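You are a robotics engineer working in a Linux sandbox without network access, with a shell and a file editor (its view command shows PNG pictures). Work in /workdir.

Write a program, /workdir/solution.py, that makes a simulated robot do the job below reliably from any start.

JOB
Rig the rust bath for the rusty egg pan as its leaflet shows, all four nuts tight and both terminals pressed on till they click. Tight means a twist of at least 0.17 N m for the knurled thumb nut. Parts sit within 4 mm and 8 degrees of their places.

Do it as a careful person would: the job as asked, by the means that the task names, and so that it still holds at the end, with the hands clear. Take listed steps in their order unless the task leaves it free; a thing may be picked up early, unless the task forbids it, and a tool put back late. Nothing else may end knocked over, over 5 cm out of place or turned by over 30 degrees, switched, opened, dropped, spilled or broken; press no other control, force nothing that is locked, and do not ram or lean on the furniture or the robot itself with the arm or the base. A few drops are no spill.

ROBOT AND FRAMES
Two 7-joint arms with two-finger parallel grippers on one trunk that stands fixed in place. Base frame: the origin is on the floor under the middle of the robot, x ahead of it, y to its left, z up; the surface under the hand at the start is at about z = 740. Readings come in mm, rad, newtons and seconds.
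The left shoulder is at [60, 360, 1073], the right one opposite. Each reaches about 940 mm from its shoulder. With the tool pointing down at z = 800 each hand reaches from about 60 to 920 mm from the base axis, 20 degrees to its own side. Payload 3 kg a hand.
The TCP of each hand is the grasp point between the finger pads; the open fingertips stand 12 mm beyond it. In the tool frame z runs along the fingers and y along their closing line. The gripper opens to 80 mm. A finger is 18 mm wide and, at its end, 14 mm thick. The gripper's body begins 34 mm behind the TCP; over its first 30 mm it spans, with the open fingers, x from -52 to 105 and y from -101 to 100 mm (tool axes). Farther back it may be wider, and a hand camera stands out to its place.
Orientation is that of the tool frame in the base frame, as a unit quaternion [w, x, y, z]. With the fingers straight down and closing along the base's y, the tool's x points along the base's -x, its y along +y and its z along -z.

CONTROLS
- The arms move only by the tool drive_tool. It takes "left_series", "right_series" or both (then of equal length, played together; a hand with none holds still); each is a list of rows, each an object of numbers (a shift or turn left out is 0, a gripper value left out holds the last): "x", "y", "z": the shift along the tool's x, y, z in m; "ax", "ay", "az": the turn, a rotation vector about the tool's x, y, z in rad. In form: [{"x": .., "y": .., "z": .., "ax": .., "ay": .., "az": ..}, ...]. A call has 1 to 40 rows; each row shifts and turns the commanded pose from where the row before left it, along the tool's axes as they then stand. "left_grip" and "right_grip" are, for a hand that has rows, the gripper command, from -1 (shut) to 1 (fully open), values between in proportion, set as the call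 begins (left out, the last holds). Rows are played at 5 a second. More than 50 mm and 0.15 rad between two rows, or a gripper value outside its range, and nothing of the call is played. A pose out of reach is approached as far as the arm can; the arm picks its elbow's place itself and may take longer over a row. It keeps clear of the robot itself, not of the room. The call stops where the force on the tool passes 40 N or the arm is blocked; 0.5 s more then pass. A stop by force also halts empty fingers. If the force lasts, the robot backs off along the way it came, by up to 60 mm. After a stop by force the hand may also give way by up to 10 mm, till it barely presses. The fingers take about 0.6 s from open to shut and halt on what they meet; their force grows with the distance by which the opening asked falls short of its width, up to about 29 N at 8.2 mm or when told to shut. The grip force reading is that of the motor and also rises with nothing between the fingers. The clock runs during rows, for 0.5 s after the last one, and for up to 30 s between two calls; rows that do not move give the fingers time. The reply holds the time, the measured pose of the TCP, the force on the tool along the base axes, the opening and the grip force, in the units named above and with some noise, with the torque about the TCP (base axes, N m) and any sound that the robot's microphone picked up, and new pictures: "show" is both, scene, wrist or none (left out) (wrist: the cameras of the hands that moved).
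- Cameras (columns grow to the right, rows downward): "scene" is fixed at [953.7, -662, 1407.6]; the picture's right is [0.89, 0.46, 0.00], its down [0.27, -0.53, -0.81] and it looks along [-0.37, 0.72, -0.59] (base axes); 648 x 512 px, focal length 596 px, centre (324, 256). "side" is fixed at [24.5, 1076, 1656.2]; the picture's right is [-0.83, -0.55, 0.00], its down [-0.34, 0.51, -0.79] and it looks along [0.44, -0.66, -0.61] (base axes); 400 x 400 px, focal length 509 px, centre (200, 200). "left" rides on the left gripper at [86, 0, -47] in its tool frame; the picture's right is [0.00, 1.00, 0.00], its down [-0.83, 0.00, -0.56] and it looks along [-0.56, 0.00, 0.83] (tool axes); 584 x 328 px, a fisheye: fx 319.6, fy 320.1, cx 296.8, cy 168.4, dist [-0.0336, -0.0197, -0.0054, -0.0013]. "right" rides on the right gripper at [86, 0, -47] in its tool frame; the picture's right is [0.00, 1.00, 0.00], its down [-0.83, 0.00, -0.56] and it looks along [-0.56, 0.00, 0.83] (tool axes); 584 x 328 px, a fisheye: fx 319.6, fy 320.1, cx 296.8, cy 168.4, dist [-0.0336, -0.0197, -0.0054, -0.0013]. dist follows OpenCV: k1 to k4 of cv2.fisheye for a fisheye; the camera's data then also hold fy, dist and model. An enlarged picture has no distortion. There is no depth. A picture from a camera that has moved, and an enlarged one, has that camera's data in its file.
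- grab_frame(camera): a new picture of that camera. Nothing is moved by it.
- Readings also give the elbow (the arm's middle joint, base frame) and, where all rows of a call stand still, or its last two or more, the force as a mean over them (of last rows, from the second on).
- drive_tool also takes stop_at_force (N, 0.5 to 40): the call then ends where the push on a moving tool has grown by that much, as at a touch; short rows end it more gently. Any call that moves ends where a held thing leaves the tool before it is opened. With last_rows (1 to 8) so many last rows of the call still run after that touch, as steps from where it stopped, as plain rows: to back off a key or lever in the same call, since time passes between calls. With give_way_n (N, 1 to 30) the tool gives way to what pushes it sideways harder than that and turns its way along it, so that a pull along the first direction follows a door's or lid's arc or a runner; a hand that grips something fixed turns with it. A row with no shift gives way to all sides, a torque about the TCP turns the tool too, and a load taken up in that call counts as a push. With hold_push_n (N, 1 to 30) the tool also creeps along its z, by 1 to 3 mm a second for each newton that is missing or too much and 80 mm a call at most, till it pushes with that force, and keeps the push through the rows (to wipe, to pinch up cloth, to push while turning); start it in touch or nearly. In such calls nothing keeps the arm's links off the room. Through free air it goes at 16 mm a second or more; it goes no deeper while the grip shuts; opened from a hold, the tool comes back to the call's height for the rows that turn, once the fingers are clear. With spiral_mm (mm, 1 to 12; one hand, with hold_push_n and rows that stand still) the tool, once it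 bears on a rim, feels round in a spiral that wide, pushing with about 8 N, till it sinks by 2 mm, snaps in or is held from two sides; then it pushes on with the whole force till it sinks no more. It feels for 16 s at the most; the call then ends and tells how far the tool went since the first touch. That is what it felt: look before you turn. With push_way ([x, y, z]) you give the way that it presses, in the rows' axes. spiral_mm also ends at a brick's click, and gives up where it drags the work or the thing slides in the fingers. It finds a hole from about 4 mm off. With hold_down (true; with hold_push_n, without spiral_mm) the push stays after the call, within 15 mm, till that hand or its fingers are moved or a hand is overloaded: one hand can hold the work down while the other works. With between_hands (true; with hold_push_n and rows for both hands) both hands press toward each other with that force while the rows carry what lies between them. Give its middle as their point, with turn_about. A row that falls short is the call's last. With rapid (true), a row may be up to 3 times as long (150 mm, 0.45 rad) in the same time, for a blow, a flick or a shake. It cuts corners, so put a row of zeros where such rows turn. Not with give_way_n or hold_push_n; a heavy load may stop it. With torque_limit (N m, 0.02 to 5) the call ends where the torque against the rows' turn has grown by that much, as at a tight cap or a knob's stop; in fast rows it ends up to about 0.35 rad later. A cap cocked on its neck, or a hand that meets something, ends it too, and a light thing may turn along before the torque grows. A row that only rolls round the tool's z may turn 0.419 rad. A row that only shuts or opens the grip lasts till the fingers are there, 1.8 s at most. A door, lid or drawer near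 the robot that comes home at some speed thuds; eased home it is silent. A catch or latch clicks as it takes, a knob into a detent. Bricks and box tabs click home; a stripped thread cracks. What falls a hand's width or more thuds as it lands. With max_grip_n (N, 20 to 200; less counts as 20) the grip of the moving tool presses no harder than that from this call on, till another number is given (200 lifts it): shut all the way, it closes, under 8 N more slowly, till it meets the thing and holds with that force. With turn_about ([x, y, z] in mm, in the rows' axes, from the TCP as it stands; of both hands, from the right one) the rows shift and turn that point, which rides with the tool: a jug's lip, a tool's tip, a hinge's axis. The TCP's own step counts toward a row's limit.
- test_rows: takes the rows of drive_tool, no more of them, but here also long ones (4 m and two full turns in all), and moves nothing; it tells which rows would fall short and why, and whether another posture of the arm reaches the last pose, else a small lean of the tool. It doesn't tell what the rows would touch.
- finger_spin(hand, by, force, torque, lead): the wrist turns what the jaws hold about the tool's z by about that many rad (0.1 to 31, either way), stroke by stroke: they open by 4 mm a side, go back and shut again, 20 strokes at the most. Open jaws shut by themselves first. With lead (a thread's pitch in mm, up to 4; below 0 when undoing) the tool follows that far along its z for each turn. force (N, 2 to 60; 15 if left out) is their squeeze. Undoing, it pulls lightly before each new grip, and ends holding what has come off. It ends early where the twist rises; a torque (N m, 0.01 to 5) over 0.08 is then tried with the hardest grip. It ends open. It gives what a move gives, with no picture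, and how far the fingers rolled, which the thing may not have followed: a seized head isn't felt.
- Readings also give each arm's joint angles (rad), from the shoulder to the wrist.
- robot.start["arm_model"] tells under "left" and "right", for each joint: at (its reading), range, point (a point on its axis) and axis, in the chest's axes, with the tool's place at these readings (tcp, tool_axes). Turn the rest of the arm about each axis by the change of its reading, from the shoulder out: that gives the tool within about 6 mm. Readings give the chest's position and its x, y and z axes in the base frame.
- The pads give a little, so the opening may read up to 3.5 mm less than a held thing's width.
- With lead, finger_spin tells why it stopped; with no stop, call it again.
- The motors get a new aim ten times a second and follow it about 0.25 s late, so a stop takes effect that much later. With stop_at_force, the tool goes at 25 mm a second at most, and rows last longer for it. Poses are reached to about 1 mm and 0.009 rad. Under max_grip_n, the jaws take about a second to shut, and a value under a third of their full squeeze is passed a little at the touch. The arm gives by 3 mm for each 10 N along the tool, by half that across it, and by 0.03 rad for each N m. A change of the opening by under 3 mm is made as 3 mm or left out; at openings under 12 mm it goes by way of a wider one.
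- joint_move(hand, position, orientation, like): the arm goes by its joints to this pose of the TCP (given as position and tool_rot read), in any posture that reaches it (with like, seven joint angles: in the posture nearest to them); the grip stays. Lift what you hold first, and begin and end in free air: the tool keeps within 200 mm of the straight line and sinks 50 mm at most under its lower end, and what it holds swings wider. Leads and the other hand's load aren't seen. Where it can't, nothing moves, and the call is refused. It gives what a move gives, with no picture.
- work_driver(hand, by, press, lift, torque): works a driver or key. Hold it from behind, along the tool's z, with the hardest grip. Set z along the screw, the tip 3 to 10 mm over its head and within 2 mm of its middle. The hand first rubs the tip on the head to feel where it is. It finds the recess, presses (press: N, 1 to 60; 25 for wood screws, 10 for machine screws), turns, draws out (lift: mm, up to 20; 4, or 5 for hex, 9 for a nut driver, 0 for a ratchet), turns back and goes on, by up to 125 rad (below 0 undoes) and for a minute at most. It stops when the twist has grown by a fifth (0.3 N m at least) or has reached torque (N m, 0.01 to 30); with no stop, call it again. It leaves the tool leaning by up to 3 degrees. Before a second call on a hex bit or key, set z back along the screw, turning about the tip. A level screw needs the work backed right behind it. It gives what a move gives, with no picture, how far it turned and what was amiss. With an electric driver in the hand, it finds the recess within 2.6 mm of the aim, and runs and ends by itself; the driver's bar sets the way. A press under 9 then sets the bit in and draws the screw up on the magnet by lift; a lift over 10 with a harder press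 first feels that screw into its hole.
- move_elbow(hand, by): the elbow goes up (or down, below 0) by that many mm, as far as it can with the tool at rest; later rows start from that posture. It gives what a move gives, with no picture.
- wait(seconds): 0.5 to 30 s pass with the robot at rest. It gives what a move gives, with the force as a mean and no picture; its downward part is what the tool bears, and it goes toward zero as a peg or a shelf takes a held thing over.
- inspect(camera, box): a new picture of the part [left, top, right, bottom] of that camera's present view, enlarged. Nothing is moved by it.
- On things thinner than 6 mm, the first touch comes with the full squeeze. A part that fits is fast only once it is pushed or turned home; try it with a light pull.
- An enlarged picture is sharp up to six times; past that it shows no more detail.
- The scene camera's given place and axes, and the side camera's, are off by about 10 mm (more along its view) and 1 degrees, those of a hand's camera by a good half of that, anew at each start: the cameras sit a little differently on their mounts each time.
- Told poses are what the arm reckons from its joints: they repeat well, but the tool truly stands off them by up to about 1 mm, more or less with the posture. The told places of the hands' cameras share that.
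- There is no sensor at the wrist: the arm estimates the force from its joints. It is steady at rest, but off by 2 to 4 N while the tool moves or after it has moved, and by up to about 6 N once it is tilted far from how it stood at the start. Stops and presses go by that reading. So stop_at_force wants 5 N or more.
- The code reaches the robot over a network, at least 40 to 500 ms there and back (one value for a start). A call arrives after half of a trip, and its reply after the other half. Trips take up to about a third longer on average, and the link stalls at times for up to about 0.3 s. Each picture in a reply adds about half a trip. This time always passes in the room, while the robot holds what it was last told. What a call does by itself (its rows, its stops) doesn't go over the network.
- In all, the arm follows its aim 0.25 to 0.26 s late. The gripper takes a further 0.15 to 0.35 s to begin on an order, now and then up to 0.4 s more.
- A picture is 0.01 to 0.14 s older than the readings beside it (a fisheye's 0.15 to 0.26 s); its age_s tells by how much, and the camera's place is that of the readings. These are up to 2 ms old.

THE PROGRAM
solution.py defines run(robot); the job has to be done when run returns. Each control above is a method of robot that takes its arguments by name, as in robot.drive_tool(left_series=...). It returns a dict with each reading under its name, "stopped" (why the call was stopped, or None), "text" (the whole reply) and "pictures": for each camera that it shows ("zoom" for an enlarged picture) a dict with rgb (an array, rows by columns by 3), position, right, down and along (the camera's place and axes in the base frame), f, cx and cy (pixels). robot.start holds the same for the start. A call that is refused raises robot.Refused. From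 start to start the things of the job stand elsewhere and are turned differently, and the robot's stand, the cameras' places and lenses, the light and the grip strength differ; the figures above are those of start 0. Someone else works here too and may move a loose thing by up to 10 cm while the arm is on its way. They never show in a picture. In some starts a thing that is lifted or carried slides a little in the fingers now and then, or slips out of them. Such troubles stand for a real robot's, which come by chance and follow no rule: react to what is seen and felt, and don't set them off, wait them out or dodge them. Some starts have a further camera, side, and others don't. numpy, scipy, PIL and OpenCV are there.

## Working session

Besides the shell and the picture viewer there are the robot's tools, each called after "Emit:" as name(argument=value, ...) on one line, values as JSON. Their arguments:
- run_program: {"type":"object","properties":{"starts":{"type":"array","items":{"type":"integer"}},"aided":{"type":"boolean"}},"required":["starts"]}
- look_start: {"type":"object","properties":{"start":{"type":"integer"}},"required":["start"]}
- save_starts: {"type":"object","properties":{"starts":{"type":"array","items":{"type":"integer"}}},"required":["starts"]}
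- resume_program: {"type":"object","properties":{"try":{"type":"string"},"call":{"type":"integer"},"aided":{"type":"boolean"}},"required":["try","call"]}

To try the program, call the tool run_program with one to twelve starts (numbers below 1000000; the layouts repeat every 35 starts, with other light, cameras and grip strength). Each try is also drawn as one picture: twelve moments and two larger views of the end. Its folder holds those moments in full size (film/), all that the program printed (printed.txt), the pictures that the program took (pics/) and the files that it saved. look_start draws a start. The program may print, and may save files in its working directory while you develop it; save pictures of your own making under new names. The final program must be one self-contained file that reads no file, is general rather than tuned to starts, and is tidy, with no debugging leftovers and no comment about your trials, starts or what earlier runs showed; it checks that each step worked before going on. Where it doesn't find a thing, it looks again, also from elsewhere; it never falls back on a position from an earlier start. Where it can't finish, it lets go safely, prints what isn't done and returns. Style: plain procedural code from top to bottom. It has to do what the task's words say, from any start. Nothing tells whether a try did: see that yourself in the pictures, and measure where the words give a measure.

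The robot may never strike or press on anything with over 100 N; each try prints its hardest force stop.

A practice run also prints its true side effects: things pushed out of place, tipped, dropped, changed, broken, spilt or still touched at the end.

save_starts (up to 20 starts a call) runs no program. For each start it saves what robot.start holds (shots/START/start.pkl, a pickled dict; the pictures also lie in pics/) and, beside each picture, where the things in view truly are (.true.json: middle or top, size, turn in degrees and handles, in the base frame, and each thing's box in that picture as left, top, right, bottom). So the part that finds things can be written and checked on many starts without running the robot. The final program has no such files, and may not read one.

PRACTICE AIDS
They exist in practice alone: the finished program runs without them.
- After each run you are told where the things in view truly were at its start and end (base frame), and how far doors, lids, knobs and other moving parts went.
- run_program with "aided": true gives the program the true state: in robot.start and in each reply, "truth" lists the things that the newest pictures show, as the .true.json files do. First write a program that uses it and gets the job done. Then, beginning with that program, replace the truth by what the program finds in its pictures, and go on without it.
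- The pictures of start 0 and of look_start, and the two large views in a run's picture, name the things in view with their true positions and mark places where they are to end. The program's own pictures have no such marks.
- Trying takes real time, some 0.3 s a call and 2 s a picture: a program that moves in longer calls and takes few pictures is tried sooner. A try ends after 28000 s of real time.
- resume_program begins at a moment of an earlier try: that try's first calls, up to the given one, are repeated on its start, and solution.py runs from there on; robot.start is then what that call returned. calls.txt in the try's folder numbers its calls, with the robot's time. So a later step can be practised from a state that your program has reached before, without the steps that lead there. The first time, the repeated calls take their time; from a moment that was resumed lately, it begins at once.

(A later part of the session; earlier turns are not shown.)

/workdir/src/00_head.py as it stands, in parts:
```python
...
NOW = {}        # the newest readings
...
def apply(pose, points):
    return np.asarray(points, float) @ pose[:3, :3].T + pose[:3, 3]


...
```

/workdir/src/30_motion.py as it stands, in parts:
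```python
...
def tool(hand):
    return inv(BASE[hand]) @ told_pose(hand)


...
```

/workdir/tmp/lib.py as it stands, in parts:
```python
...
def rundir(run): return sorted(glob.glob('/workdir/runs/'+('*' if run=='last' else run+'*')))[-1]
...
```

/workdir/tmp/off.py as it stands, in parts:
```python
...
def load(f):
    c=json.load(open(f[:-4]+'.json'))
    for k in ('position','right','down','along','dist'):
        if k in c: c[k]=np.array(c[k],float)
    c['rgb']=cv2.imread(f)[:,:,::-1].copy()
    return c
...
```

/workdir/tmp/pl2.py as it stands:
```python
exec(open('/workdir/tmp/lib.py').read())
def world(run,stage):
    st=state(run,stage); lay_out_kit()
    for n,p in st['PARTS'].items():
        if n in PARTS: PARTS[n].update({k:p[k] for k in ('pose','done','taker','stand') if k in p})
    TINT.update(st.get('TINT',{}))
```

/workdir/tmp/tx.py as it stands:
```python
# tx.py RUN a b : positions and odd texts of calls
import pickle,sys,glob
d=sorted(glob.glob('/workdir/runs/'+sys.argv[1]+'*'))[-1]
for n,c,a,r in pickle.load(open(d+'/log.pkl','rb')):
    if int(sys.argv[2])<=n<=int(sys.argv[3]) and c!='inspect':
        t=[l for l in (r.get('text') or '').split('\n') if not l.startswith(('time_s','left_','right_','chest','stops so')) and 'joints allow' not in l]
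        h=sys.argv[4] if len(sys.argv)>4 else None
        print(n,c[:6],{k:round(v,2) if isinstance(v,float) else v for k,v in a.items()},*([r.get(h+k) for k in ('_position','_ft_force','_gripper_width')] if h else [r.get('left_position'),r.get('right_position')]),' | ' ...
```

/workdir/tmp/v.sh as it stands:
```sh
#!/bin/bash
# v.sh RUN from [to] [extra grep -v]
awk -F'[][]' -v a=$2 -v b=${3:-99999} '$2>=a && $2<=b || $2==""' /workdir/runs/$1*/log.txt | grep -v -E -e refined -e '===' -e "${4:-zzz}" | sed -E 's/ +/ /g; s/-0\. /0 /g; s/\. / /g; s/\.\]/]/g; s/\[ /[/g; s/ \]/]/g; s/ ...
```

View /workdir/tmp/a.png

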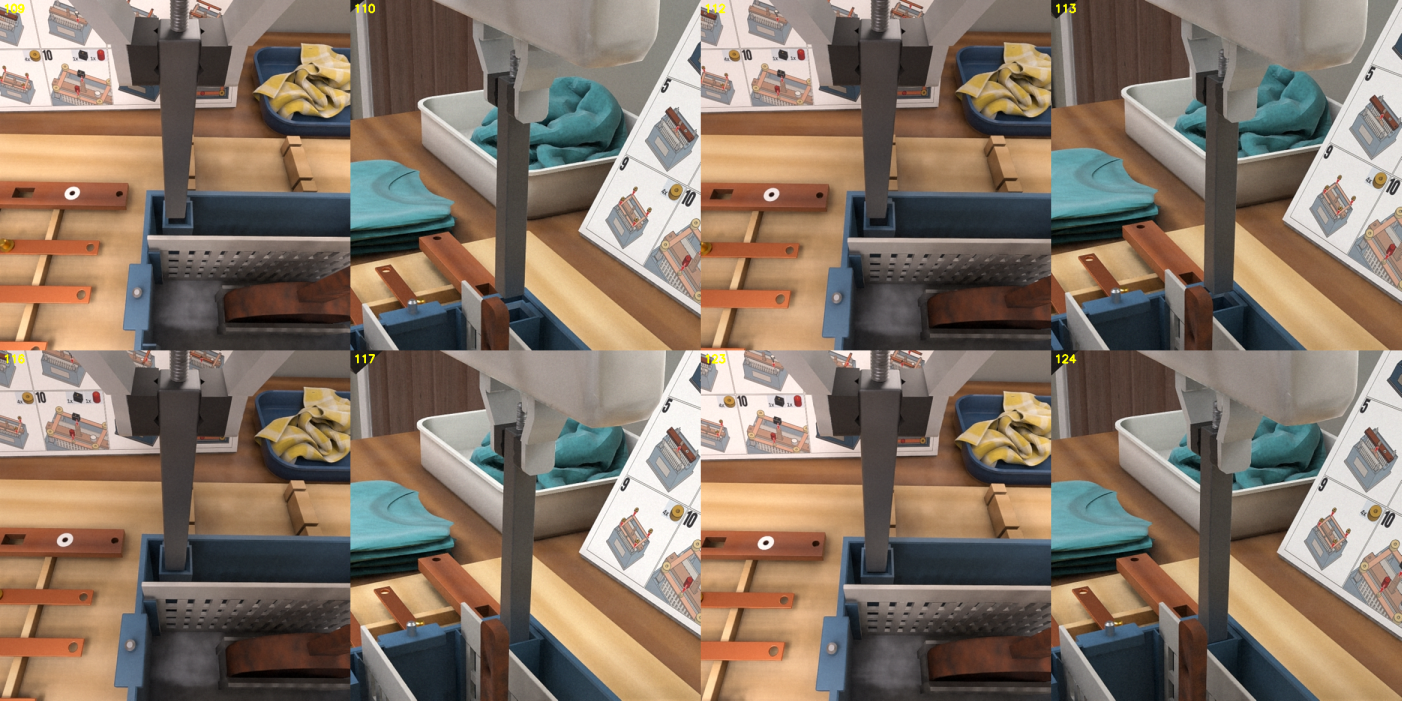

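```bash
cd /workdir && W=200 tmp/v.sh 025_start65 129 156; python3 tmp/tx.py 025_start65 108 142 left | cut -c1-120 | head -24; python3 - <<'E'
exec(open('/workdir/tmp/pl2.py').read())
world('025_start65','pan')
for n,c,a,r in pickle.load(open(rundir('025_start65')+'/log.pkl','rb')):
    NOW.update(r)
    if c=='drive_tool' and 105<n<125: T=tool('left'); print(n,T[:3,3],'tip',apply(T,(0,0,126)),NOW['left_wrist_torque'],NOW['left_joint angles'])
E
```

```text
[129] follow_tank [1.6 1.4 0] [0 0 0.2]
[132] gauge: anode 1 q=0.54 [59.5 91.6 133.7] [0.2 -0.2 -0.3] d=[0.8 0.1 -0.9] [0 -0.2 0] [0.6 -0.3 0.3] [0 0 -0.1] [-0.1 0.1 0] [0 0 -0]
[134] > stopped in row 6 (left hand): touch
[136] gauge: anode 1 q=0.53 [59.1 91.8 122.1] [0.2 -0.2 0.3] d=[0.1 0 -0.5] [0 -0.1 0] [0.5 -0.2 0.2] [0 0 -0.1] [-0.1 0 0] [0 0 0]
[139] gauge: anode 1 q=0.54 [58.8 92.1 127.8] [0.4 -0.1 0.3] d=[0.1 0 0.4] [0 0 0] [0.7 -0.4 0.3] [0 0 -0.1] [0 0.1 0] [0 0 0]
[141] > stopped in row 25 (left hand): touch
[143] gauge: anode 1 q=0.56 [55.9 87.5 26.5] [-0.3 0.8 -0.2] d=[-0.5 0 0.5] [0 1 -0] [0 0 0] [0 0 0] [-0.2 0 -0.1] [0 0 0]
[146] gauge: anode 1 q=0.54 [55.9 86.8 128.3] [-0.2 1.4 -0.2] d=[0.9 -0.2 0.3] [0 0.5 0] [0.9 -0.4 0.4] [0 0 -0] [-0.1 0.1 0] [0 0 0]
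[149] gauge: anode 1 q=0.53 [58.7 91.2 128.6] [-0.2 0.4 0.2] d=[-0.1 0 -0.9] [0 0.1 0] [0.5 -0.1 0.2] [0 0 -0.1] [-0.2 0.1 0] [0 0 0]
[151] > stopped in row 7 (left hand): touch
[153] gauge: anode 1 q=0.55 [60.6 91.8 122.2] [0.1 -0.2 0.2] d=[-0.1 0.3 -0.4] [0 -0.2 0] [0.6 -0.3 0.3] [0 0 -0.1] [-0.1 0 0] [0 0 0]
108 drive_ {'right_grip': 1.0} [616.9, 297.7, 1011.9] [0.4, 1.9, -1.0] 14.0 
111 drive_ {} [620.0, 297.6, 1005.6] [0.5, 0.3, -0.9] 14.0 
114 drive_ {} [619.9, 297.6, 1005.7] [0.4, 0.3, -1.0] 14.0 
115 drive_ {'stop_at_force': 8} [620.3, 295.8, 994.6] [0.3, 0.9, -1.8] 14.0 stopped in row 7 (left hand): touch
118 drive_ {} [620.2, 296.5, 1006.1] [1.5, 0.8, -1.9] 14.0 
121 drive_ {} [621.0, 298.1, 1005.8] [0.8, 1.2, 0.4] 14.0 
122 drive_ {'stop_at_force': 14} [620.6, 296.6, 995.3] [0.9, -0.9, 0.0] 14.0 stopped in row 7 (left hand): touch
125 drive_ {} [619.7, 297.9, 1005.4] [0.7, 1.5, -2.1] 14.0 
126 drive_ {} [529.8, 223.2, 1146.1] [-2.0, 2.6, -1.3] 14.0 
128 drive_ {} [574.3, 293.9, 1135.7] [-2.1, 0.9, -1.5] 14.0 
130 drive_ {} [621.8, 298.9, 1009.8] [1.7, 1.5, -1.9] 14.0 
133 drive_ {} [621.4, 299.8, 1003.6] [1.2, 2.1, -1.1] 14.0 
134 drive_ {'stop_at_force': 14} [621.5, 299.1, 997.9] [0.1, 1.7, 0.2] 14.0 stopped in row 6 (left hand): touch
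137 drive_ {} [621.4, 299.2, 1004.0] [-0.8, 1.6, -1.1] 14.0 
140 drive_ {} [622.6, 300.0, 1004.5] [-1.6, 1.6, -1.1] 14.0 
141 drive_ {'stop_at_force': 18} [620.8, 295.6, 903.3] [-0.2, 1.1, 0.0] 14.0 stopped in row 25 (left hand): touch
106 [ 57.62  90.24 259.3 ] tip [ 57.62  89.98 133.3 ] [-0.13, -0.38, -0.06] [-0.269, 0.108, 0.387, 2.103, -0.049, 0.939, 0.155]
108 [ 57.82  90.34 259.7 ] tip [ 57.82  90.08 133.7 ] [-0.09, -0.09, -0.12] [-0.269, 0.108, 0.387, 2.103, -0.047, 0.941, 0.155]
111 [ 60.92  90.21 253.4 ] tip [ 61.68  90.71 127.41] [-0.03, -0.19, -0.01] [-0.265, 0.122, 0.386, 2.103, -0.063, 0.92, 0.166]
114 [ 60.82  90.21 253.5 ] tip [ 61.58  90.71 127.51] [-0.03, -0.2, -0.01] [-0.265, 0.122, 0.386, 2.103, -0.063, 0.92, 0.164]
115 [ 61.21  88.41 242.4 ] tip [ 61.71  88.15 116.4 ] [-0.21, -0.1, -0.19] [-0.26, 0.143, 0.382, 2.11, -0.066, 0.897, 0.168]
118 [ 61.11  89.11 253.9 ] tip [ 62.37  89.36 127.91] [-0.04, 0.11, -0.26] [-0.26, 0.12, 0.382, 2.105, -0.061, 0.915, 0.164]
121 [ 61.92  90.7  253.6 ] tip [ 64.19  90.69 127.62] [-0.16, 0.05, -0.07] [-0.264, 0.119, 0.38, 2.11, -0.059, 0.902, 0.159]
122 [ 61.51  89.21 243.1 ] tip [ 63.78  88.44 117.13] [-0.25, -0.29, -0.21] [-0.258, 0.133, 0.379, 2.122, -0.061, 0.878, 0.161]
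```

```bash
cd /workdir && wc -l src/* && ls runs | tail -30
```

```text
   85 src/00_head.py
  103 src/10_shapes.py
   57 src/15_kit.py
  158 src/20_vision.py
  105 src/25_world.py
  158 src/30_motion.py
  113 src/40_calibrate.py
  161 src/45_finding.py
  155 src/50_planning.py
  119 src/55_locating.py
  230 src/60_handling.py
  123 src/70_job.py
 1567 total
015_start6
015_start7
015_start8
015_start9
016_start4
017_start4
018_start4
019_start4
020_start4
021_start4
022_start0
022_start30
023_start0
023_start30
024_start35
024_start40
024_start43
024_start65
025_start35
025_start36
025_start37
025_start38
025_start39
025_start41
025_start42
025_start43
025_start44
025_start45
025_start46
025_start65
```

```bash
cd /workdir && cat src/00_head* src/10_shapes* src/15_kit*
```

```text
"""Rigs the rust bath for the egg pan as its leaflet shows.

Lengths are in mm. Poses are 4 x 4 matrices in the tank's frame: the origin lies on the board under the
middle of the tank, x points away from the tank's label, y along the tank to the left, z up.
"""
import itertools
import math

import cv2
import numpy as np
from numpy.linalg import inv, norm
from scipy.spatial.transform import Rotation

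OTHER = {'left': 'right', 'right': 'left'}
SIDE = {'left': 1, 'right': -1}

LINK = {}       # the robot itself
NOW = {}        # the newest readings
AIM = {}        # per hand: the commanded pose in the base frame
BASE = {}       # per hand: the tank's frame in the base frame, as that arm reckons it
MOUNT = {}      # per hand: how its camera truly sits off its told place
TINT = {}       # per hand: the board's colour in its camera
AWKWARD = {'left': [], 'right': []}     # per hand: poses that it failed to get to
SOUNDS = []     # what the microphone has picked up
PARTS = {}      # per part: its shape, its last known pose and the hand that holds it


class Trouble(Exception):
    """A step did not work."""


# ---------------------------------------------------------------- poses

def frame(place=(0, 0, 0), turn=(0, 0, 0)):
    pose = np.eye(4)
    pose[:3, :3] = cv2.Rodrigues(np.array(turn, float))[0]
    pose[:3, 3] = place
    return pose


def shift(x=0.0, y=0.0, z=0.0):
    return frame((x, y, z))


def spin(axis, degrees):
    return frame(turn=math.radians(degrees) * np.eye(3)['xyz'.index(axis)])


def apply(pose, points):
    return np.asarray(points, float) @ pose[:3, :3].T + pose[:3, 3]


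def placed_at(poses, points):
    return points @ poses[:, :3, :3].transpose(0, 2, 1) + poses[:, None, :3, 3]


def turn_of(pose):
    return Rotation.from_matrix(pose[:3, :3]).as_rotvec()


def unit(vectors):
    return vectors / (norm(vectors, axis=-1, keepdims=True) + 1e-12)


def swing(a, b):
    """The least turn that takes direction a to direction b, as a rotation vector."""
    axis = np.cross(a, b)
    return unit(axis + [1e-12, 0, 0]) * math.atan2(norm(axis), np.dot(a, b))


def tilt_of(pose):
    return math.degrees(math.acos(np.clip(pose[2, 2], -1, 1)))


def downward(place=(0, 0, 0), yaw=0.0, pitch=0.0):
    """A tool pose. At yaw 0 the camera is on the robot's side; pitch lowers the camera's side of the hand."""
    return frame(place) @ spin('z', yaw) @ spin('y', 180 - pitch)


def lean_and_yaw(hand, pose):
    """Splits a tool's orientation into its lean from the vertical and its yaw within that wrist's range."""
    lean = swing([0, 0, -1], pose[:3, 2])
    level = frame(turn=-lean) @ pose
    least = -180 - 65 * SIDE[hand]
    return lean, (math.degrees(math.atan2(-level[1, 0], -level[0, 0])) - least) % 360 + least
# ---------------------------------------------------------------- shapes
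# A shape has solids (pose, half sizes, round or not) and points along its edges.
# An edge point is a row of four vectors: its place, the edge's direction and the normals of the two faces.

def straight_edge(a, b, first, second):
    count = int(np.clip(norm(b - a) / 3, 6, 30))
    places = a + np.linspace(0.1, 0.9, count)[:, None] * (b - a) if count < 10 else np.linspace(a, b, count + 2)[1:-1]
    return np.array([[p, unit(b - a), first, second] for p in places])


def round_edge(radius, z, facing):
    angles = np.linspace(0, 2 * np.pi, int(np.clip(4 * radius, 20, 72)), endpoint=False)
    out = np.column_stack([np.cos(angles), np.sin(angles), 0 * angles])
    return np.array([[radius * n + [0, 0, z], [-n[1], n[0], 0], [0, 0, facing], n] for n in out])


def moved(shape, pose):
    edges = shape['edges'] @ pose[:3, :3].T
    edges[:, 0] += pose[:3, 3]
    return {'solids': [(pose @ at, half, is_round) for at, half, is_round in shape['solids']], 'edges': edges}


def joined(*shapes):
    return {'solids': [solid for shape in shapes for solid in shape['solids']],
            'edges': np.concatenate([shape['edges'] for shape in shapes])}


def block(x, y, z):
    """A box between the given pairs of limits."""
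    low, high = np.sort([x, y, z], axis=1).T.astype(float)
    half, axes, edges = (high - low) / 2, np.eye(3), []
    for k, i, j in itertools.product(range(3), (-1, 1), (-1, 1)):
        first, second = i * axes[k - 1], j * axes[k - 2]
        middle = (first + second) * half
        edges.append(straight_edge(middle - axes[k] * half, middle + axes[k] * half, first, second))
    return moved({'solids': [(np.eye(4), half, False)], 'edges': np.concatenate(edges)}, frame((low + high) / 2))


def rod(diameter, z, x=0.0, y=0.0):
    """An upright cylinder between the given pair of heights."""
    radius, half = diameter / 2, (z[1] - z[0]) / 2
    edges = np.concatenate([round_edge(radius, half, 1), round_edge(radius, -half, -1)])
    return moved({'solids': [(np.eye(4), np.array([radius, radius, half]), True)], 'edges': edges}, shift(x, y, z[0] + half))


def opening(size, z, x=0.0, y=0.0, facing=1):
    """The rim of a round or rectangular hole in a level face."""
    if np.isscalar(size):
        edges = round_edge(size / 2, 0, facing)
    else:
        corners = np.array([[1, 1, 0], [-1, 1, 0], [-1, -1, 0], [1, -1, 0]]) * [size[0] / 2, size[1] / 2, 0]
        edges = np.concatenate([straight_edge(corners[k - 1], corners[k], [0, 0, facing], [0, 0, facing]) for k in range(4)])
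    edges[:, 3] = edges[:, 2]
    return moved({'solids': [], 'edges': edges}, shift(x, y, z))


def mere_bulk(shape):
    return dict(shape, edges=shape['edges'][:0])


def mere_edges(shape, keep=None):
    return {'solids': [], 'edges': shape['edges'] if keep is None else shape['edges'][keep(*shape['edges'][:, 0].T)]}


def around(size, middle=0.0):
    return middle - size / 2, middle + size / 2


def hidden(points, eye, solids, swell=0.0):
    """Which of the points the solids hide from the eye."""
    result = np.zeros(len(points), bool)
    for at, half, is_round in solids:
        half = half + swell
        start = (points - at[:3, 3]) @ at[:3, :3]
        way = (eye - points) @ at[:3, :3] + 1e-9
        first, last = np.sort([(-half - start) / way, (half - start) / way], axis=0)
        enter, leave = np.maximum(first.max(1), 0), np.minimum(last.min(1), 1)
        if is_round:
            nearest = np.clip(-(start[:, :2] * way[:, :2]).sum(1) / (way[:, :2] ** 2).sum(1), enter, leave)
            leave = np.where(norm(start[:, :2] + nearest[:, None] * way[:, :2], axis=1) < half[0], leave, -1)
        result |= enter < leave
    return result


def inside(points, solids):
    return hidden(points, points, solids)


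def skin(solids, spacing):
    """Points all over the faces of the solids."""
    found = []
    for (at, half, is_round), k in itertools.product(solids, range(3)):
        lines = [np.linspace(-size, size, 2 if j == k else int(2 * size / spacing) + 2) for j, size in enumerate(half)]
        points = np.stack(np.meshgrid(*lines), -1).reshape(-1, 3)
        if is_round:
            points[:, :2] = unit(points[:, :2]) * np.abs(points[:, :2]).max(1, keepdims=True)
        found.append(apply(at, points))
    return np.concatenate(found)


def apart(shape, first, second):
    """How far the shape's points lie apart at the two poses, at the most."""
    return norm(apply(first, shape['edges'][:, 0]) - apply(second, shape['edges'][:, 0]), axis=1).max()
# ---------------------------------------------------------------- the kit and the hand

RIM = 120.0
CORNERS = [(58, 90), (-58, 90), (58, -90), (-58, -90)]
SIGNS = (1, -1)

TANK_BODY = block(around(158.2), around(232.1), (6, RIM))
TANK_RIM = mere_edges(TANK_BODY, lambda x, y, z: (z > RIM - 1) & (abs(x) > 23))
TANK = joined(
    TANK_RIM,
    mere_edges(opening((148.5, 222), RIM), lambda x, y, z: (abs(y) < 75)),
    *[opening((23.7, 23.7), RIM, x, y) for x, y in CORNERS],
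    *[opening((15, 15), RIM - 2.6, x, y) for x, y in CORNERS],
    *[mere_edges(opening((40, 15.4), RIM, 0, s * 116), lambda x, y, z: abs(y) > 123) for s in SIGNS],
    *[mere_bulk(block((s * 74.3, s * 79), around(232), (0, RIM))) for s in SIGNS],
    *[mere_bulk(block(around(158), (s * 111, s * 116), (0, RIM))) for s in SIGNS])
TANK_FOOT = block(around(166), around(242), (0, 6))
TANK_FITTINGS = joined(TANK_FOOT, *[block((s * 11, s * 14.5), around(104), (0, 60)) for s in SIGNS],
                       *[block(around(23.7, x), around(23.7, y), (90, RIM - 3.5)) for x, y in CORNERS])

TOLD_CAMERA = shift(85.7, 0, -47.1) @ spin('y', -34.21) @ spin('z', 90)
PAD = joined(*[{'solids': [], 'edges': straight_edge(np.array(a), np.array(b), first, second)} for a, b, first, second in (
    ((8.7, 9.4, -4.5), (8.7, 9.4, 9.5), (1, 0, 0), (0, 1, 0)),
    ((8.7, 8.5, 9.9), (8.7, 1, 9.9), (1, 0, 0), (0, 0, 1)),
    ((-8, 8.75, -5), (8, 8.75, -5), (0, 0, -1), (0, 1, 1)),
    ((-8.7, 2.5, -5.35), (-8.7, 8, -5.35), (0, 0, -1), (-1, 0, 0)))])
FINGER = joined(block(around(17.4), (0, 13.5), (-5, 12)), block(around(19), (3, 19), (-14, -5)), block(around(21), (3, 26), (-36, -14)))
PALM = joined(block(around(39), around(202), (-62, -34)), block(around(49), around(202), (-135, -62)),
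              block(around(62), around(80), (-110, -78)), block((-52, -25), around(38), (-82, -45)),
              moved(block(around(25), around(44), around(25)), shift(86.3, 0, -65.5) @ spin('y', -34)),
              moved(block(around(60), around(16), around(9)), shift(53, 0, -82) @ spin('y', -21)),
              block(around(70), (-90, 0), (-152, -105)), rod(90, (-165, -105)), rod(120, (-300, -165)))
WRIST = rod(104, around(250))


def both_fingers(shape, width):
    one = moved(shape, shift(y=width / 2))
    return joined(one, moved(one, np.diag([1.0, -1, 1, 1])))


PAN = joined(moved(joined(rod(99, around(19)), opening(93, -9.5, facing=-1)), shift(z=49.3) @ spin('y', 90)),
             mere_edges(moved(rod(16.6, around(8)), shift(z=163.2) @ spin('y', 90)), lambda x, y, z: z > 163),
             mere_edges(block(around(8), around(16.6), (98, 163)), lambda x, y, z: abs(z - 130.5) < 32),
             mere_bulk(block(around(8), around(16.6), (97, 168))))
SCREEN = block(around(3), around(220), (0, 124))
ANODE = joined(block(around(14), around(14), (0, 132)), rod(6, (132, 146.5)))
BRIDGE = joined(block(around(32), around(250), (0, 12)), opening((14, 24), 12), opening(18, 12, y=-59.5), opening(7, 12, y=-59.5),
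                *[opening(8.3, 12, y=s * 116) for s in SIGNS])
SHORT_LINK, LONG_LINK = (joined(block(around(16), around(2 * half + 18), (0, 3)), *[opening(9, 3, y=s * half) for s in SIGNS])
                         for half in (58, 90))
TERMINAL_LINK = joined(LONG_LINK, rod(14, (3, 5.5)), rod(8, (5.5, 17.5)))
THERMOMETER = joined(rod(24, (68, 81)), rod(3.6, (5, 68)), mere_bulk(rod(1.5, (0, 5))))
NUT = joined(rod(25.5, (5, 16)), rod(14, (0, 5)), opening(8, 16), opening(8, 0, facing=-1))
RED_CAP = joined(rod(19, (0, 20.4)), mere_bulk(rod(15, (20, 21.8))), opening(16, 21.8), opening(4, 21.8), opening(9.5, 0, facing=-1))
BLACK_CAP = joined(block(around(16.4), around(26.2), (0, 22.6)), opening(4, 23), opening((11.5, 20.7), 0, facing=-1),
                   mere_edges(block(around(16.4), around(26.2), (0, 14.3)), lambda x, y, z: z > 14.2))
POST = joined(rod(20, (-72, 0)), opening(7.5, 0))
```

```bash
cd /workdir && cat src/20_vision* src/25_world*
```

```text
# ---------------------------------------------------------------- cameras

def make_view(picture, hand=None):
    """A picture with its camera. A hand's picture is put into the tank's frame by that hand's calibration."""
    told = frame(picture['position'])
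    told[:3, :3] = Rotation.from_matrix(np.column_stack([picture['right'], picture['down'], picture['along']])).as_matrix()
    view = {key: picture[key] for key in ('rgb', 'f', 'cx', 'cy', 'fy', 'dist') if key in picture}
    view['smooth'] = cv2.GaussianBlur(np.sqrt(picture['rgb'].astype(np.float32) / 255 + 0.01), (0, 0), 1.0)
    view.update(told=told, pose=told, blockers=[])
    if hand:
        view.update(told_tool=told_pose(hand), tint=TINT.get(hand))
        view['pose'] = inv(BASE[hand]) @ camera_pose(view, MOUNT[hand])
        view['blockers'] = [solid for either in BASE for solid in hand_shape(either, either != hand)['solids']]
    return view


def camera_pose(view, mount):
    return view['told_tool'] @ mount @ inv(view['told_tool']) @ view['told']


def project(view, points):
    local = (np.asarray(points, float) - view['pose'][:3, 3]) @ view['pose'][:3, :3]
    if 'dist' in view:
        radius = np.hypot(local[..., 0], local[..., 1]) + 1e-9
        angle = np.arctan2(radius, local[..., 2])
        scale = np.where(angle < 1.2, angle * np.polyval([*view['dist'][::-1], 1], angle ** 2), 1e3) / radius
    else:
        scale = 1 / np.maximum(local[..., 2], 1e-3)
    return np.stack([view['cx'] - 0.5 + view['f'] * scale * local[..., 0],
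                     view['cy'] - 0.5 + view.get('fy', view['f']) * scale * local[..., 1]], -1)


def rays(view, pixels):
    flat = (np.asarray(pixels, float) + 0.5 - [view['cx'], view['cy']]) / view['f']
    return unit(np.concatenate([flat, np.ones_like(flat[..., :1])], -1) @ view['pose'][:3, :3].T)


def on_level(view, pixels, z):
    way, eye = rays(view, pixels), view['pose'][:3, 3]
    return eye + way * ((z - eye[2]) / way[..., 2])[..., None]


def in_picture(view, pixels, margin=0.0):
    size = np.array(view['rgb'].shape[1::-1])
    return ((pixels >= margin) & (pixels <= size - 1 - margin)).all(-1)


def sample(image, pixels):
    grid = np.asarray(pixels, np.float32)
    return cv2.remap(image, grid[..., 0], grid[..., 1], cv2.INTER_LINEAR, borderMode=cv2.BORDER_REPLICATE)


def blueness(view):
    colour = view['smooth']
    return 3 * (colour[..., 2] - colour[..., 0]) / colour.sum(2)


def darkness(view):
    return -0.3 * np.log(view['smooth'].mean(2))


# ---------------------------------------------------------------- fitting shapes to pictures

def visible_edges(view, shape, pose):
    """The shape's edge points in view, in its own frame; only its outline where the view has a cue."""
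    eye = apply(inv(pose), view['pose'][:3, 3])
    edges = shape['edges']
    facing = np.einsum('nk,nfk->nf', eye - edges[:, 0], edges[:, 2:]) > 0
    found = [edges[facing.sum(1) == 1 if 'cue' in view else facing.any(1)]]
    for at, half, is_round in shape['solids']:
        local = apply(inv(at), eye)
        if is_round and len(edges) and norm(local[:2]) > 1.05 * half[0]:
            for sign in SIGNS:
                angle = math.atan2(local[1], local[0]) + sign * math.acos(half[0] / norm(local[:2]))
                out = at[:3, :3] @ [math.cos(angle), math.sin(angle), 0]
                middle, length = at[:3, 3] + half[0] * out, half[2] * at[:3, 2]
                found.append(straight_edge(middle - length, middle + length, out, out))
    edges = np.concatenate(found)
    edges = edges[~hidden(edges[:, 0] + 0.1 * (edges[:, 2] + edges[:, 3]), eye, shape['solids'], -0.05)]
    places = apply(pose, edges[:, 0])
    return edges[in_picture(view, project(view, places), 4) & ~hidden(places, view['pose'][:3, 3], view['blockers'], 0.5)]


def search_edges(view, edges, pose, reach):
    """For each edge point the sharpest change of colour within `reach` mm across it."""
    places = apply(pose, edges[:, 0])
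    pixels = project(view, places)
    along = unit(project(view, apply(pose, edges[:, 0] + 0.1 * edges[:, 1])) - pixels)
    outward = project(view, apply(pose, edges[:, 0] + 0.1 * (edges[:, 2] + edges[:, 3]))) - pixels
    across = along[:, ::-1] * [1, -1]
    across[(across * outward).sum(1) < 0] *= -1
    scale = view['f'] / norm(places - view['pose'][:3, 3], axis=1)
    stride = np.maximum(1.0, scale / 6)
    span = np.maximum(reach * scale / stride, 2.0)[:, None]
    steps = np.arange(-int(span.max()) - 3, int(span.max()) + 4)
    grid = pixels[:, None] + steps[None, :, None] * (across * stride[:, None])[:, None]
    profile = sum(sample(view.get('cue', view['smooth']), grid + k * along[:, None]) for k in (-2, 0, 2)) / 3
    change = (profile[:, 2:] - profile[:, :-2]) / 2
    strength = np.maximum(-change, 0) if 'cue' in view else norm(change, axis=2)
    before, here, after, steps = strength[:, :-2], strength[:, 1:-1], strength[:, 2:], steps[2:-2]
    score = here * (here >= after) * (here > before) * (1 - 0.6 * (steps / span) ** 2) * (np.abs(steps) <= span + 0.5)
    best = np.arange(len(edges)), score.argmax(1)
    bend = np.minimum(before[best] - 2 * here[best] + after[best], -1e-9)
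    offset = (steps[best[1]] + np.clip(0.5 * (before[best] - after[best]) / bend, -0.5, 0.5)) * stride
    return pixels + offset[:, None] * across, across, scale, np.clip((score[best] - 0.004) / 0.015, 0, 1)


def fit_edges(scene, spread, reaches):
    """Adjusts the parameters of scene(x) -> [(view, shape, pose)] till the shapes' edges lie on the pictures' edges.

    `spread` tells how far each parameter is expected to be from zero, `reaches` the search width in mm, round by
    round. Gives the parameters and the share of the edges in view that was found.
    """
    spread = np.array(spread, float)
    basis = np.diag(spread)[spread > 0]
    x = np.zeros(len(basis))
    for reach in reaches:
        entries = scene(x @ basis)
        models = [visible_edges(*entry) for entry in entries]
        if sum(len(edges) for edges in models) < 12:
            return x @ basis, 0.0
        found = [search_edges(view, edges, pose, reach) for (view, _, pose), edges in zip(entries, models) if len(edges)]
        spots, across, scale, weight = (np.concatenate(column) for column in zip(*found))

        def misses(y):
            pixels = [project(view, apply(pose, edges[:, 0])) for (view, _, pose), edges in zip(scene(y @ basis), models)]
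            return ((np.concatenate(pixels) - spots) * across).sum(1) / scale

        miss = misses(x)
        slope = np.column_stack([(misses(x + 0.01 * nudge) - miss) * 100 for nudge in np.eye(len(x))])
        step = np.zeros(len(x))
        for softness in (0.6, 0.4, 0.25, 0.15, 0.15):
            noise = max(softness * reach, 0.12)
            trust = weight / (1 + ((miss + slope @ step) / noise) ** 2) ** 2 / (3 * noise) ** 2
            step = -np.linalg.solve(slope.T @ (slope * trust[:, None]) + np.eye(len(x)), slope.T @ (trust * miss) + x)
        x = x + step
    close = np.abs(miss + slope @ step) < np.maximum(0.4, 0.8 / scale)
    return x @ basis, float((np.minimum(2 * weight, 1) * close).mean())


def fit_pose(views, shape, guess, spread, reaches, pivot=None):
    """The shape's pose and the quality of the fit. `spread` holds three shifts and three turns along the pivot's axes."""
    pivot = guess if pivot is None else pivot
    rest = inv(pivot) @ guess
    x, quality = fit_edges(lambda x: [(view, shape, pivot @ frame(x[:3], x[3:]) @ rest) for view in views], spread, reaches)
    return pivot @ frame(x[:3], x[3:]) @ rest, quality


def outline_contrast(view, shape, poses, gap):
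    """For each pose of a convex shape: how much of its outline has the view's cue inside but not outside."""
    edges, turns, places = shape['edges'][::len(shape['edges']) // 90 + 1], poses[:, :3, :3], poses[:, None, :3, 3]
    points = np.einsum('pij,nj->pni', turns, edges[:, 0]) + places
    normals = np.einsum('pij,nfj->pnfi', turns, edges[:, 2:])
    outline = (np.einsum('pni,pnfi->pnf', view['pose'][:3, 3] - points, normals) > 0).sum(2) == 1
    inner, outer = (project(view, points + sign * gap * normals.sum(2)) for sign in (-1, 1))
    contrast = np.clip((sample(view['cue'], inner) - sample(view['cue'], outer)) / 0.15, -1, 1)
    seen = outline & in_picture(view, outer)
    return (contrast * seen).sum(1) / (0.8 * seen.sum(1) + 0.2 * outline.sum(1) + 1)
# ---------------------------------------------------------------- what stands on the table

TABLE = -12.0
TABLE_EDGE = -140
MAP_CORNER = np.array([-500, -800])
BOARD = block((-115, 240), (-415, 415), (TABLE, 0))
RACKS = joined(
    block((15, 55), (-374.5, -160), (0, 30)),
    block((123, 157), (-275, -175), (0, 50)),
    *[mere_bulk(block((133, 222), (s * 68, s * 85), (0, 28))) for s in SIGNS],
    *[mere_bulk(block((-102, 148), around(6, 275 + s * 40), (0, 14))) for s in SIGNS])
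CLUTTER = joined(
    block((-108, 184), (-790, -445), (TABLE, 18)),
    rod(40, (TABLE, 73), 240, -449),
    block((212, 490), (-790, -490), (TABLE, 130)),
    block((300, 490), (-490, -367), (TABLE, 20)),
    block((251, 490), (-342, -47), (TABLE, 27)),
    block((320, 490), (-330, -40), (TABLE, 55)),
    block((-110, 490), (437, 790), (TABLE, 40)),
    block((235, 490), (445, 790), (TABLE, 90)),
    block((266, 490), (-15, 420), (TABLE, 15)),
    *[block((280 + 20 * k, 490), (-10, 420), (TABLE, 40 + 40 * k)) for k in range(8)])
POST_TOP = shift(140, -335, 72)
ROOMY_SPOTS = [(-50, -230, 0), (-50, -300, 0), (35, -267.5, 30), (35, -322.5, 30), (-50, -365, 0)]


def lay_out_kit():
    """Lists the parts in the leaflet's order.

    A part waits at `pose`, belongs at `seat`, which `base` carries, and comes clear of it `entry` mm higher up;
    the last `proud` mm are screwed or pressed.
    It is seated in the grip `hold`, `width` wide. If it lies so that this grip is not to be had, it is taken
    at one of its `pinches` (height, axis, width) and set upright at its `stand`, where it may `sway` about x
    and y. `turns` counts its like sides.
    """
    def add(name, shape, seat, pose=None, **facts):
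        PARTS[name] = dict(shape=shape, seat=seat, pose=pose, hand=None, done=False, base=None, small=pose is None,
                           taker='right', stand=POST_TOP if pose is None else pose, sway=(0.002, 0.002), turns=1, pinches=[], proud=0)
        PARTS[name].update(facts)

    for name, shape in (('tank', joined(TANK, mere_bulk(TANK_FITTINGS))), ('racks', RACKS), ('clutter', mere_bulk(CLUTTER))):
        add(name, shape, np.eye(4), np.eye(4), done=True)
    add('post', POST, POST_TOP, POST_TOP, done=True)
    add('pan', PAN, shift(z=17), shift(140, -225, 3), colour='rust', entry=58, sway=(0.03, 0.03), hold=downward((0, 0, 164)), width=16.6,
        pinches=[(145, 'y', 16.6), (145, 'x', 8)])
    for k, (x, seat) in enumerate(((148, -33), (203, 33)), 1):
        add(f'screen {k}', SCREEN, shift(seat, 0, 14), shift(x), colour='grey', entry=114, sway=(0.002, 0.03), taker='left', turns=2,
            hold=downward((0, 45, 118), -90), width=3)
    for k, (x, y) in enumerate(CORNERS, 1):
        add(f'anode {k}', ANODE, shift(x, y, 14), shift(35, -130 - 55 * k), colour='grey', entry=114, sway=(0.03, 0.03), turns=4,
            hold=downward((0, 0, 126)), width=14, pinches=[(105, 'x', 14), (105, 'y', 14)])
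    add('bridge', BRIDGE, shift(z=RIM), shift(127, 275, 14), colour='rust', entry=76, taker='left',
        hold=downward((0, -45, 16), -90), width=32)
    add('thermometer', THERMOMETER, shift(0, -59.5, 64), colour='grey', entry=74, base='bridge', turns=36, stand=POST_TOP @ shift(z=-68),
        hold=downward((0, 0, 83)), width=24, pinches=[(74.5, 'y', 24), (15, 'y', 3.6), (50, 'y', 3.6)])
    link = dict(colour='rust', entry=21, taker='left', turns=2, hold=downward((0, 24, 7.5), -90, 15), width=16)
    for k, (x, y) in enumerate(((-80, 90), (-32, -90)), 1):
        add(f'short link {k}', SHORT_LINK, shift(0, y, 146) @ spin('z', 90), shift(x, 275, 14), **link)
    add('long link', LONG_LINK, shift(58, 0, 149), shift(16, 275, 14), **link)
    add('terminal link', TERMINAL_LINK, shift(-58, 0, 149), shift(64, 275, 14), **link)
    for k, (x, y) in enumerate(CORNERS, 1):
        add(f'nut {k}', NUT, shift(x, y, 152), colour='brass', entry=15, proud=5.5, base=f'anode {k}', turns=36,
            hold=downward((0, 0, 16)), width=25.5, pinches=[(10.5, 'y', 25.5), (8, 'z', 16)])
    add('black cap', BLACK_CAP, shift(z=174), colour='black', entry=21, proud=5, base='pan', turns=2,
        hold=downward((0, 0, 18), 90), width=16.4, pinches=[(12, 'x', 16.4), (12, 'y', 26.2), (11.3, 'z', 22.6)])
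    add('red cap', RED_CAP, shift(-58, 0, 154.5), colour='red', entry=19, proud=5, base='terminal link', turns=36,
        hold=downward((0, 0, 18)), width=19, pinches=[(12, 'y', 19), (11, 'z', 22)])


def pose_of(name):
    part = PARTS[name]
    return tool(part['hand']) @ part['grip'] if part['hand'] else part['pose']


def on_tank(pose):
    return PARTS['tank']['pose'] @ pose


def solids_of(names):
    return [solid for name in names if pose_of(name) is not None for solid in moved(PARTS[name]['shape'], pose_of(name))['solids']]


def among(view, *left_out):
    """The view with all that may hide the named parts."""
    return dict(view, blockers=view['blockers'] + solids_of(name for name in PARTS if name not in left_out))


def height_map(*left_out):
    """How high things stand, mm by mm, without the named parts and those in the hands."""
    lying = solids_of(name for name, part in PARTS.items() if name not in left_out and not part['hand'])
    heights = np.full((1600, 1000), TABLE, np.float32)
    heights[:, :TABLE_EDGE - 5 - MAP_CORNER[0]] = -100
    for points in sorted((skin([solid], solid[1].max() / 3) for solid in BOARD['solids'] + lying), key=lambda points: points[:, 2].max()):
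        cv2.fillConvexPoly(heights, cv2.convexHull(np.rint(points[:, :2] - MAP_CORNER).astype(np.int32)), float(points[:, 2].max()))
    return heights


def swollen(heights, margin):
    return cv2.dilate(heights, cv2.getStructuringElement(cv2.MORPH_ELLIPSE, (2 * margin + 1,) * 2))


def over(points, heights):
    """How high each point is over the map."""
    cells = np.clip(np.rint(points[..., :2] - MAP_CORNER).astype(int), 0, np.array(heights.shape[::-1]) - 1)
    return points[..., 2] - heights[cells[..., 1], cells[..., 0]]
```

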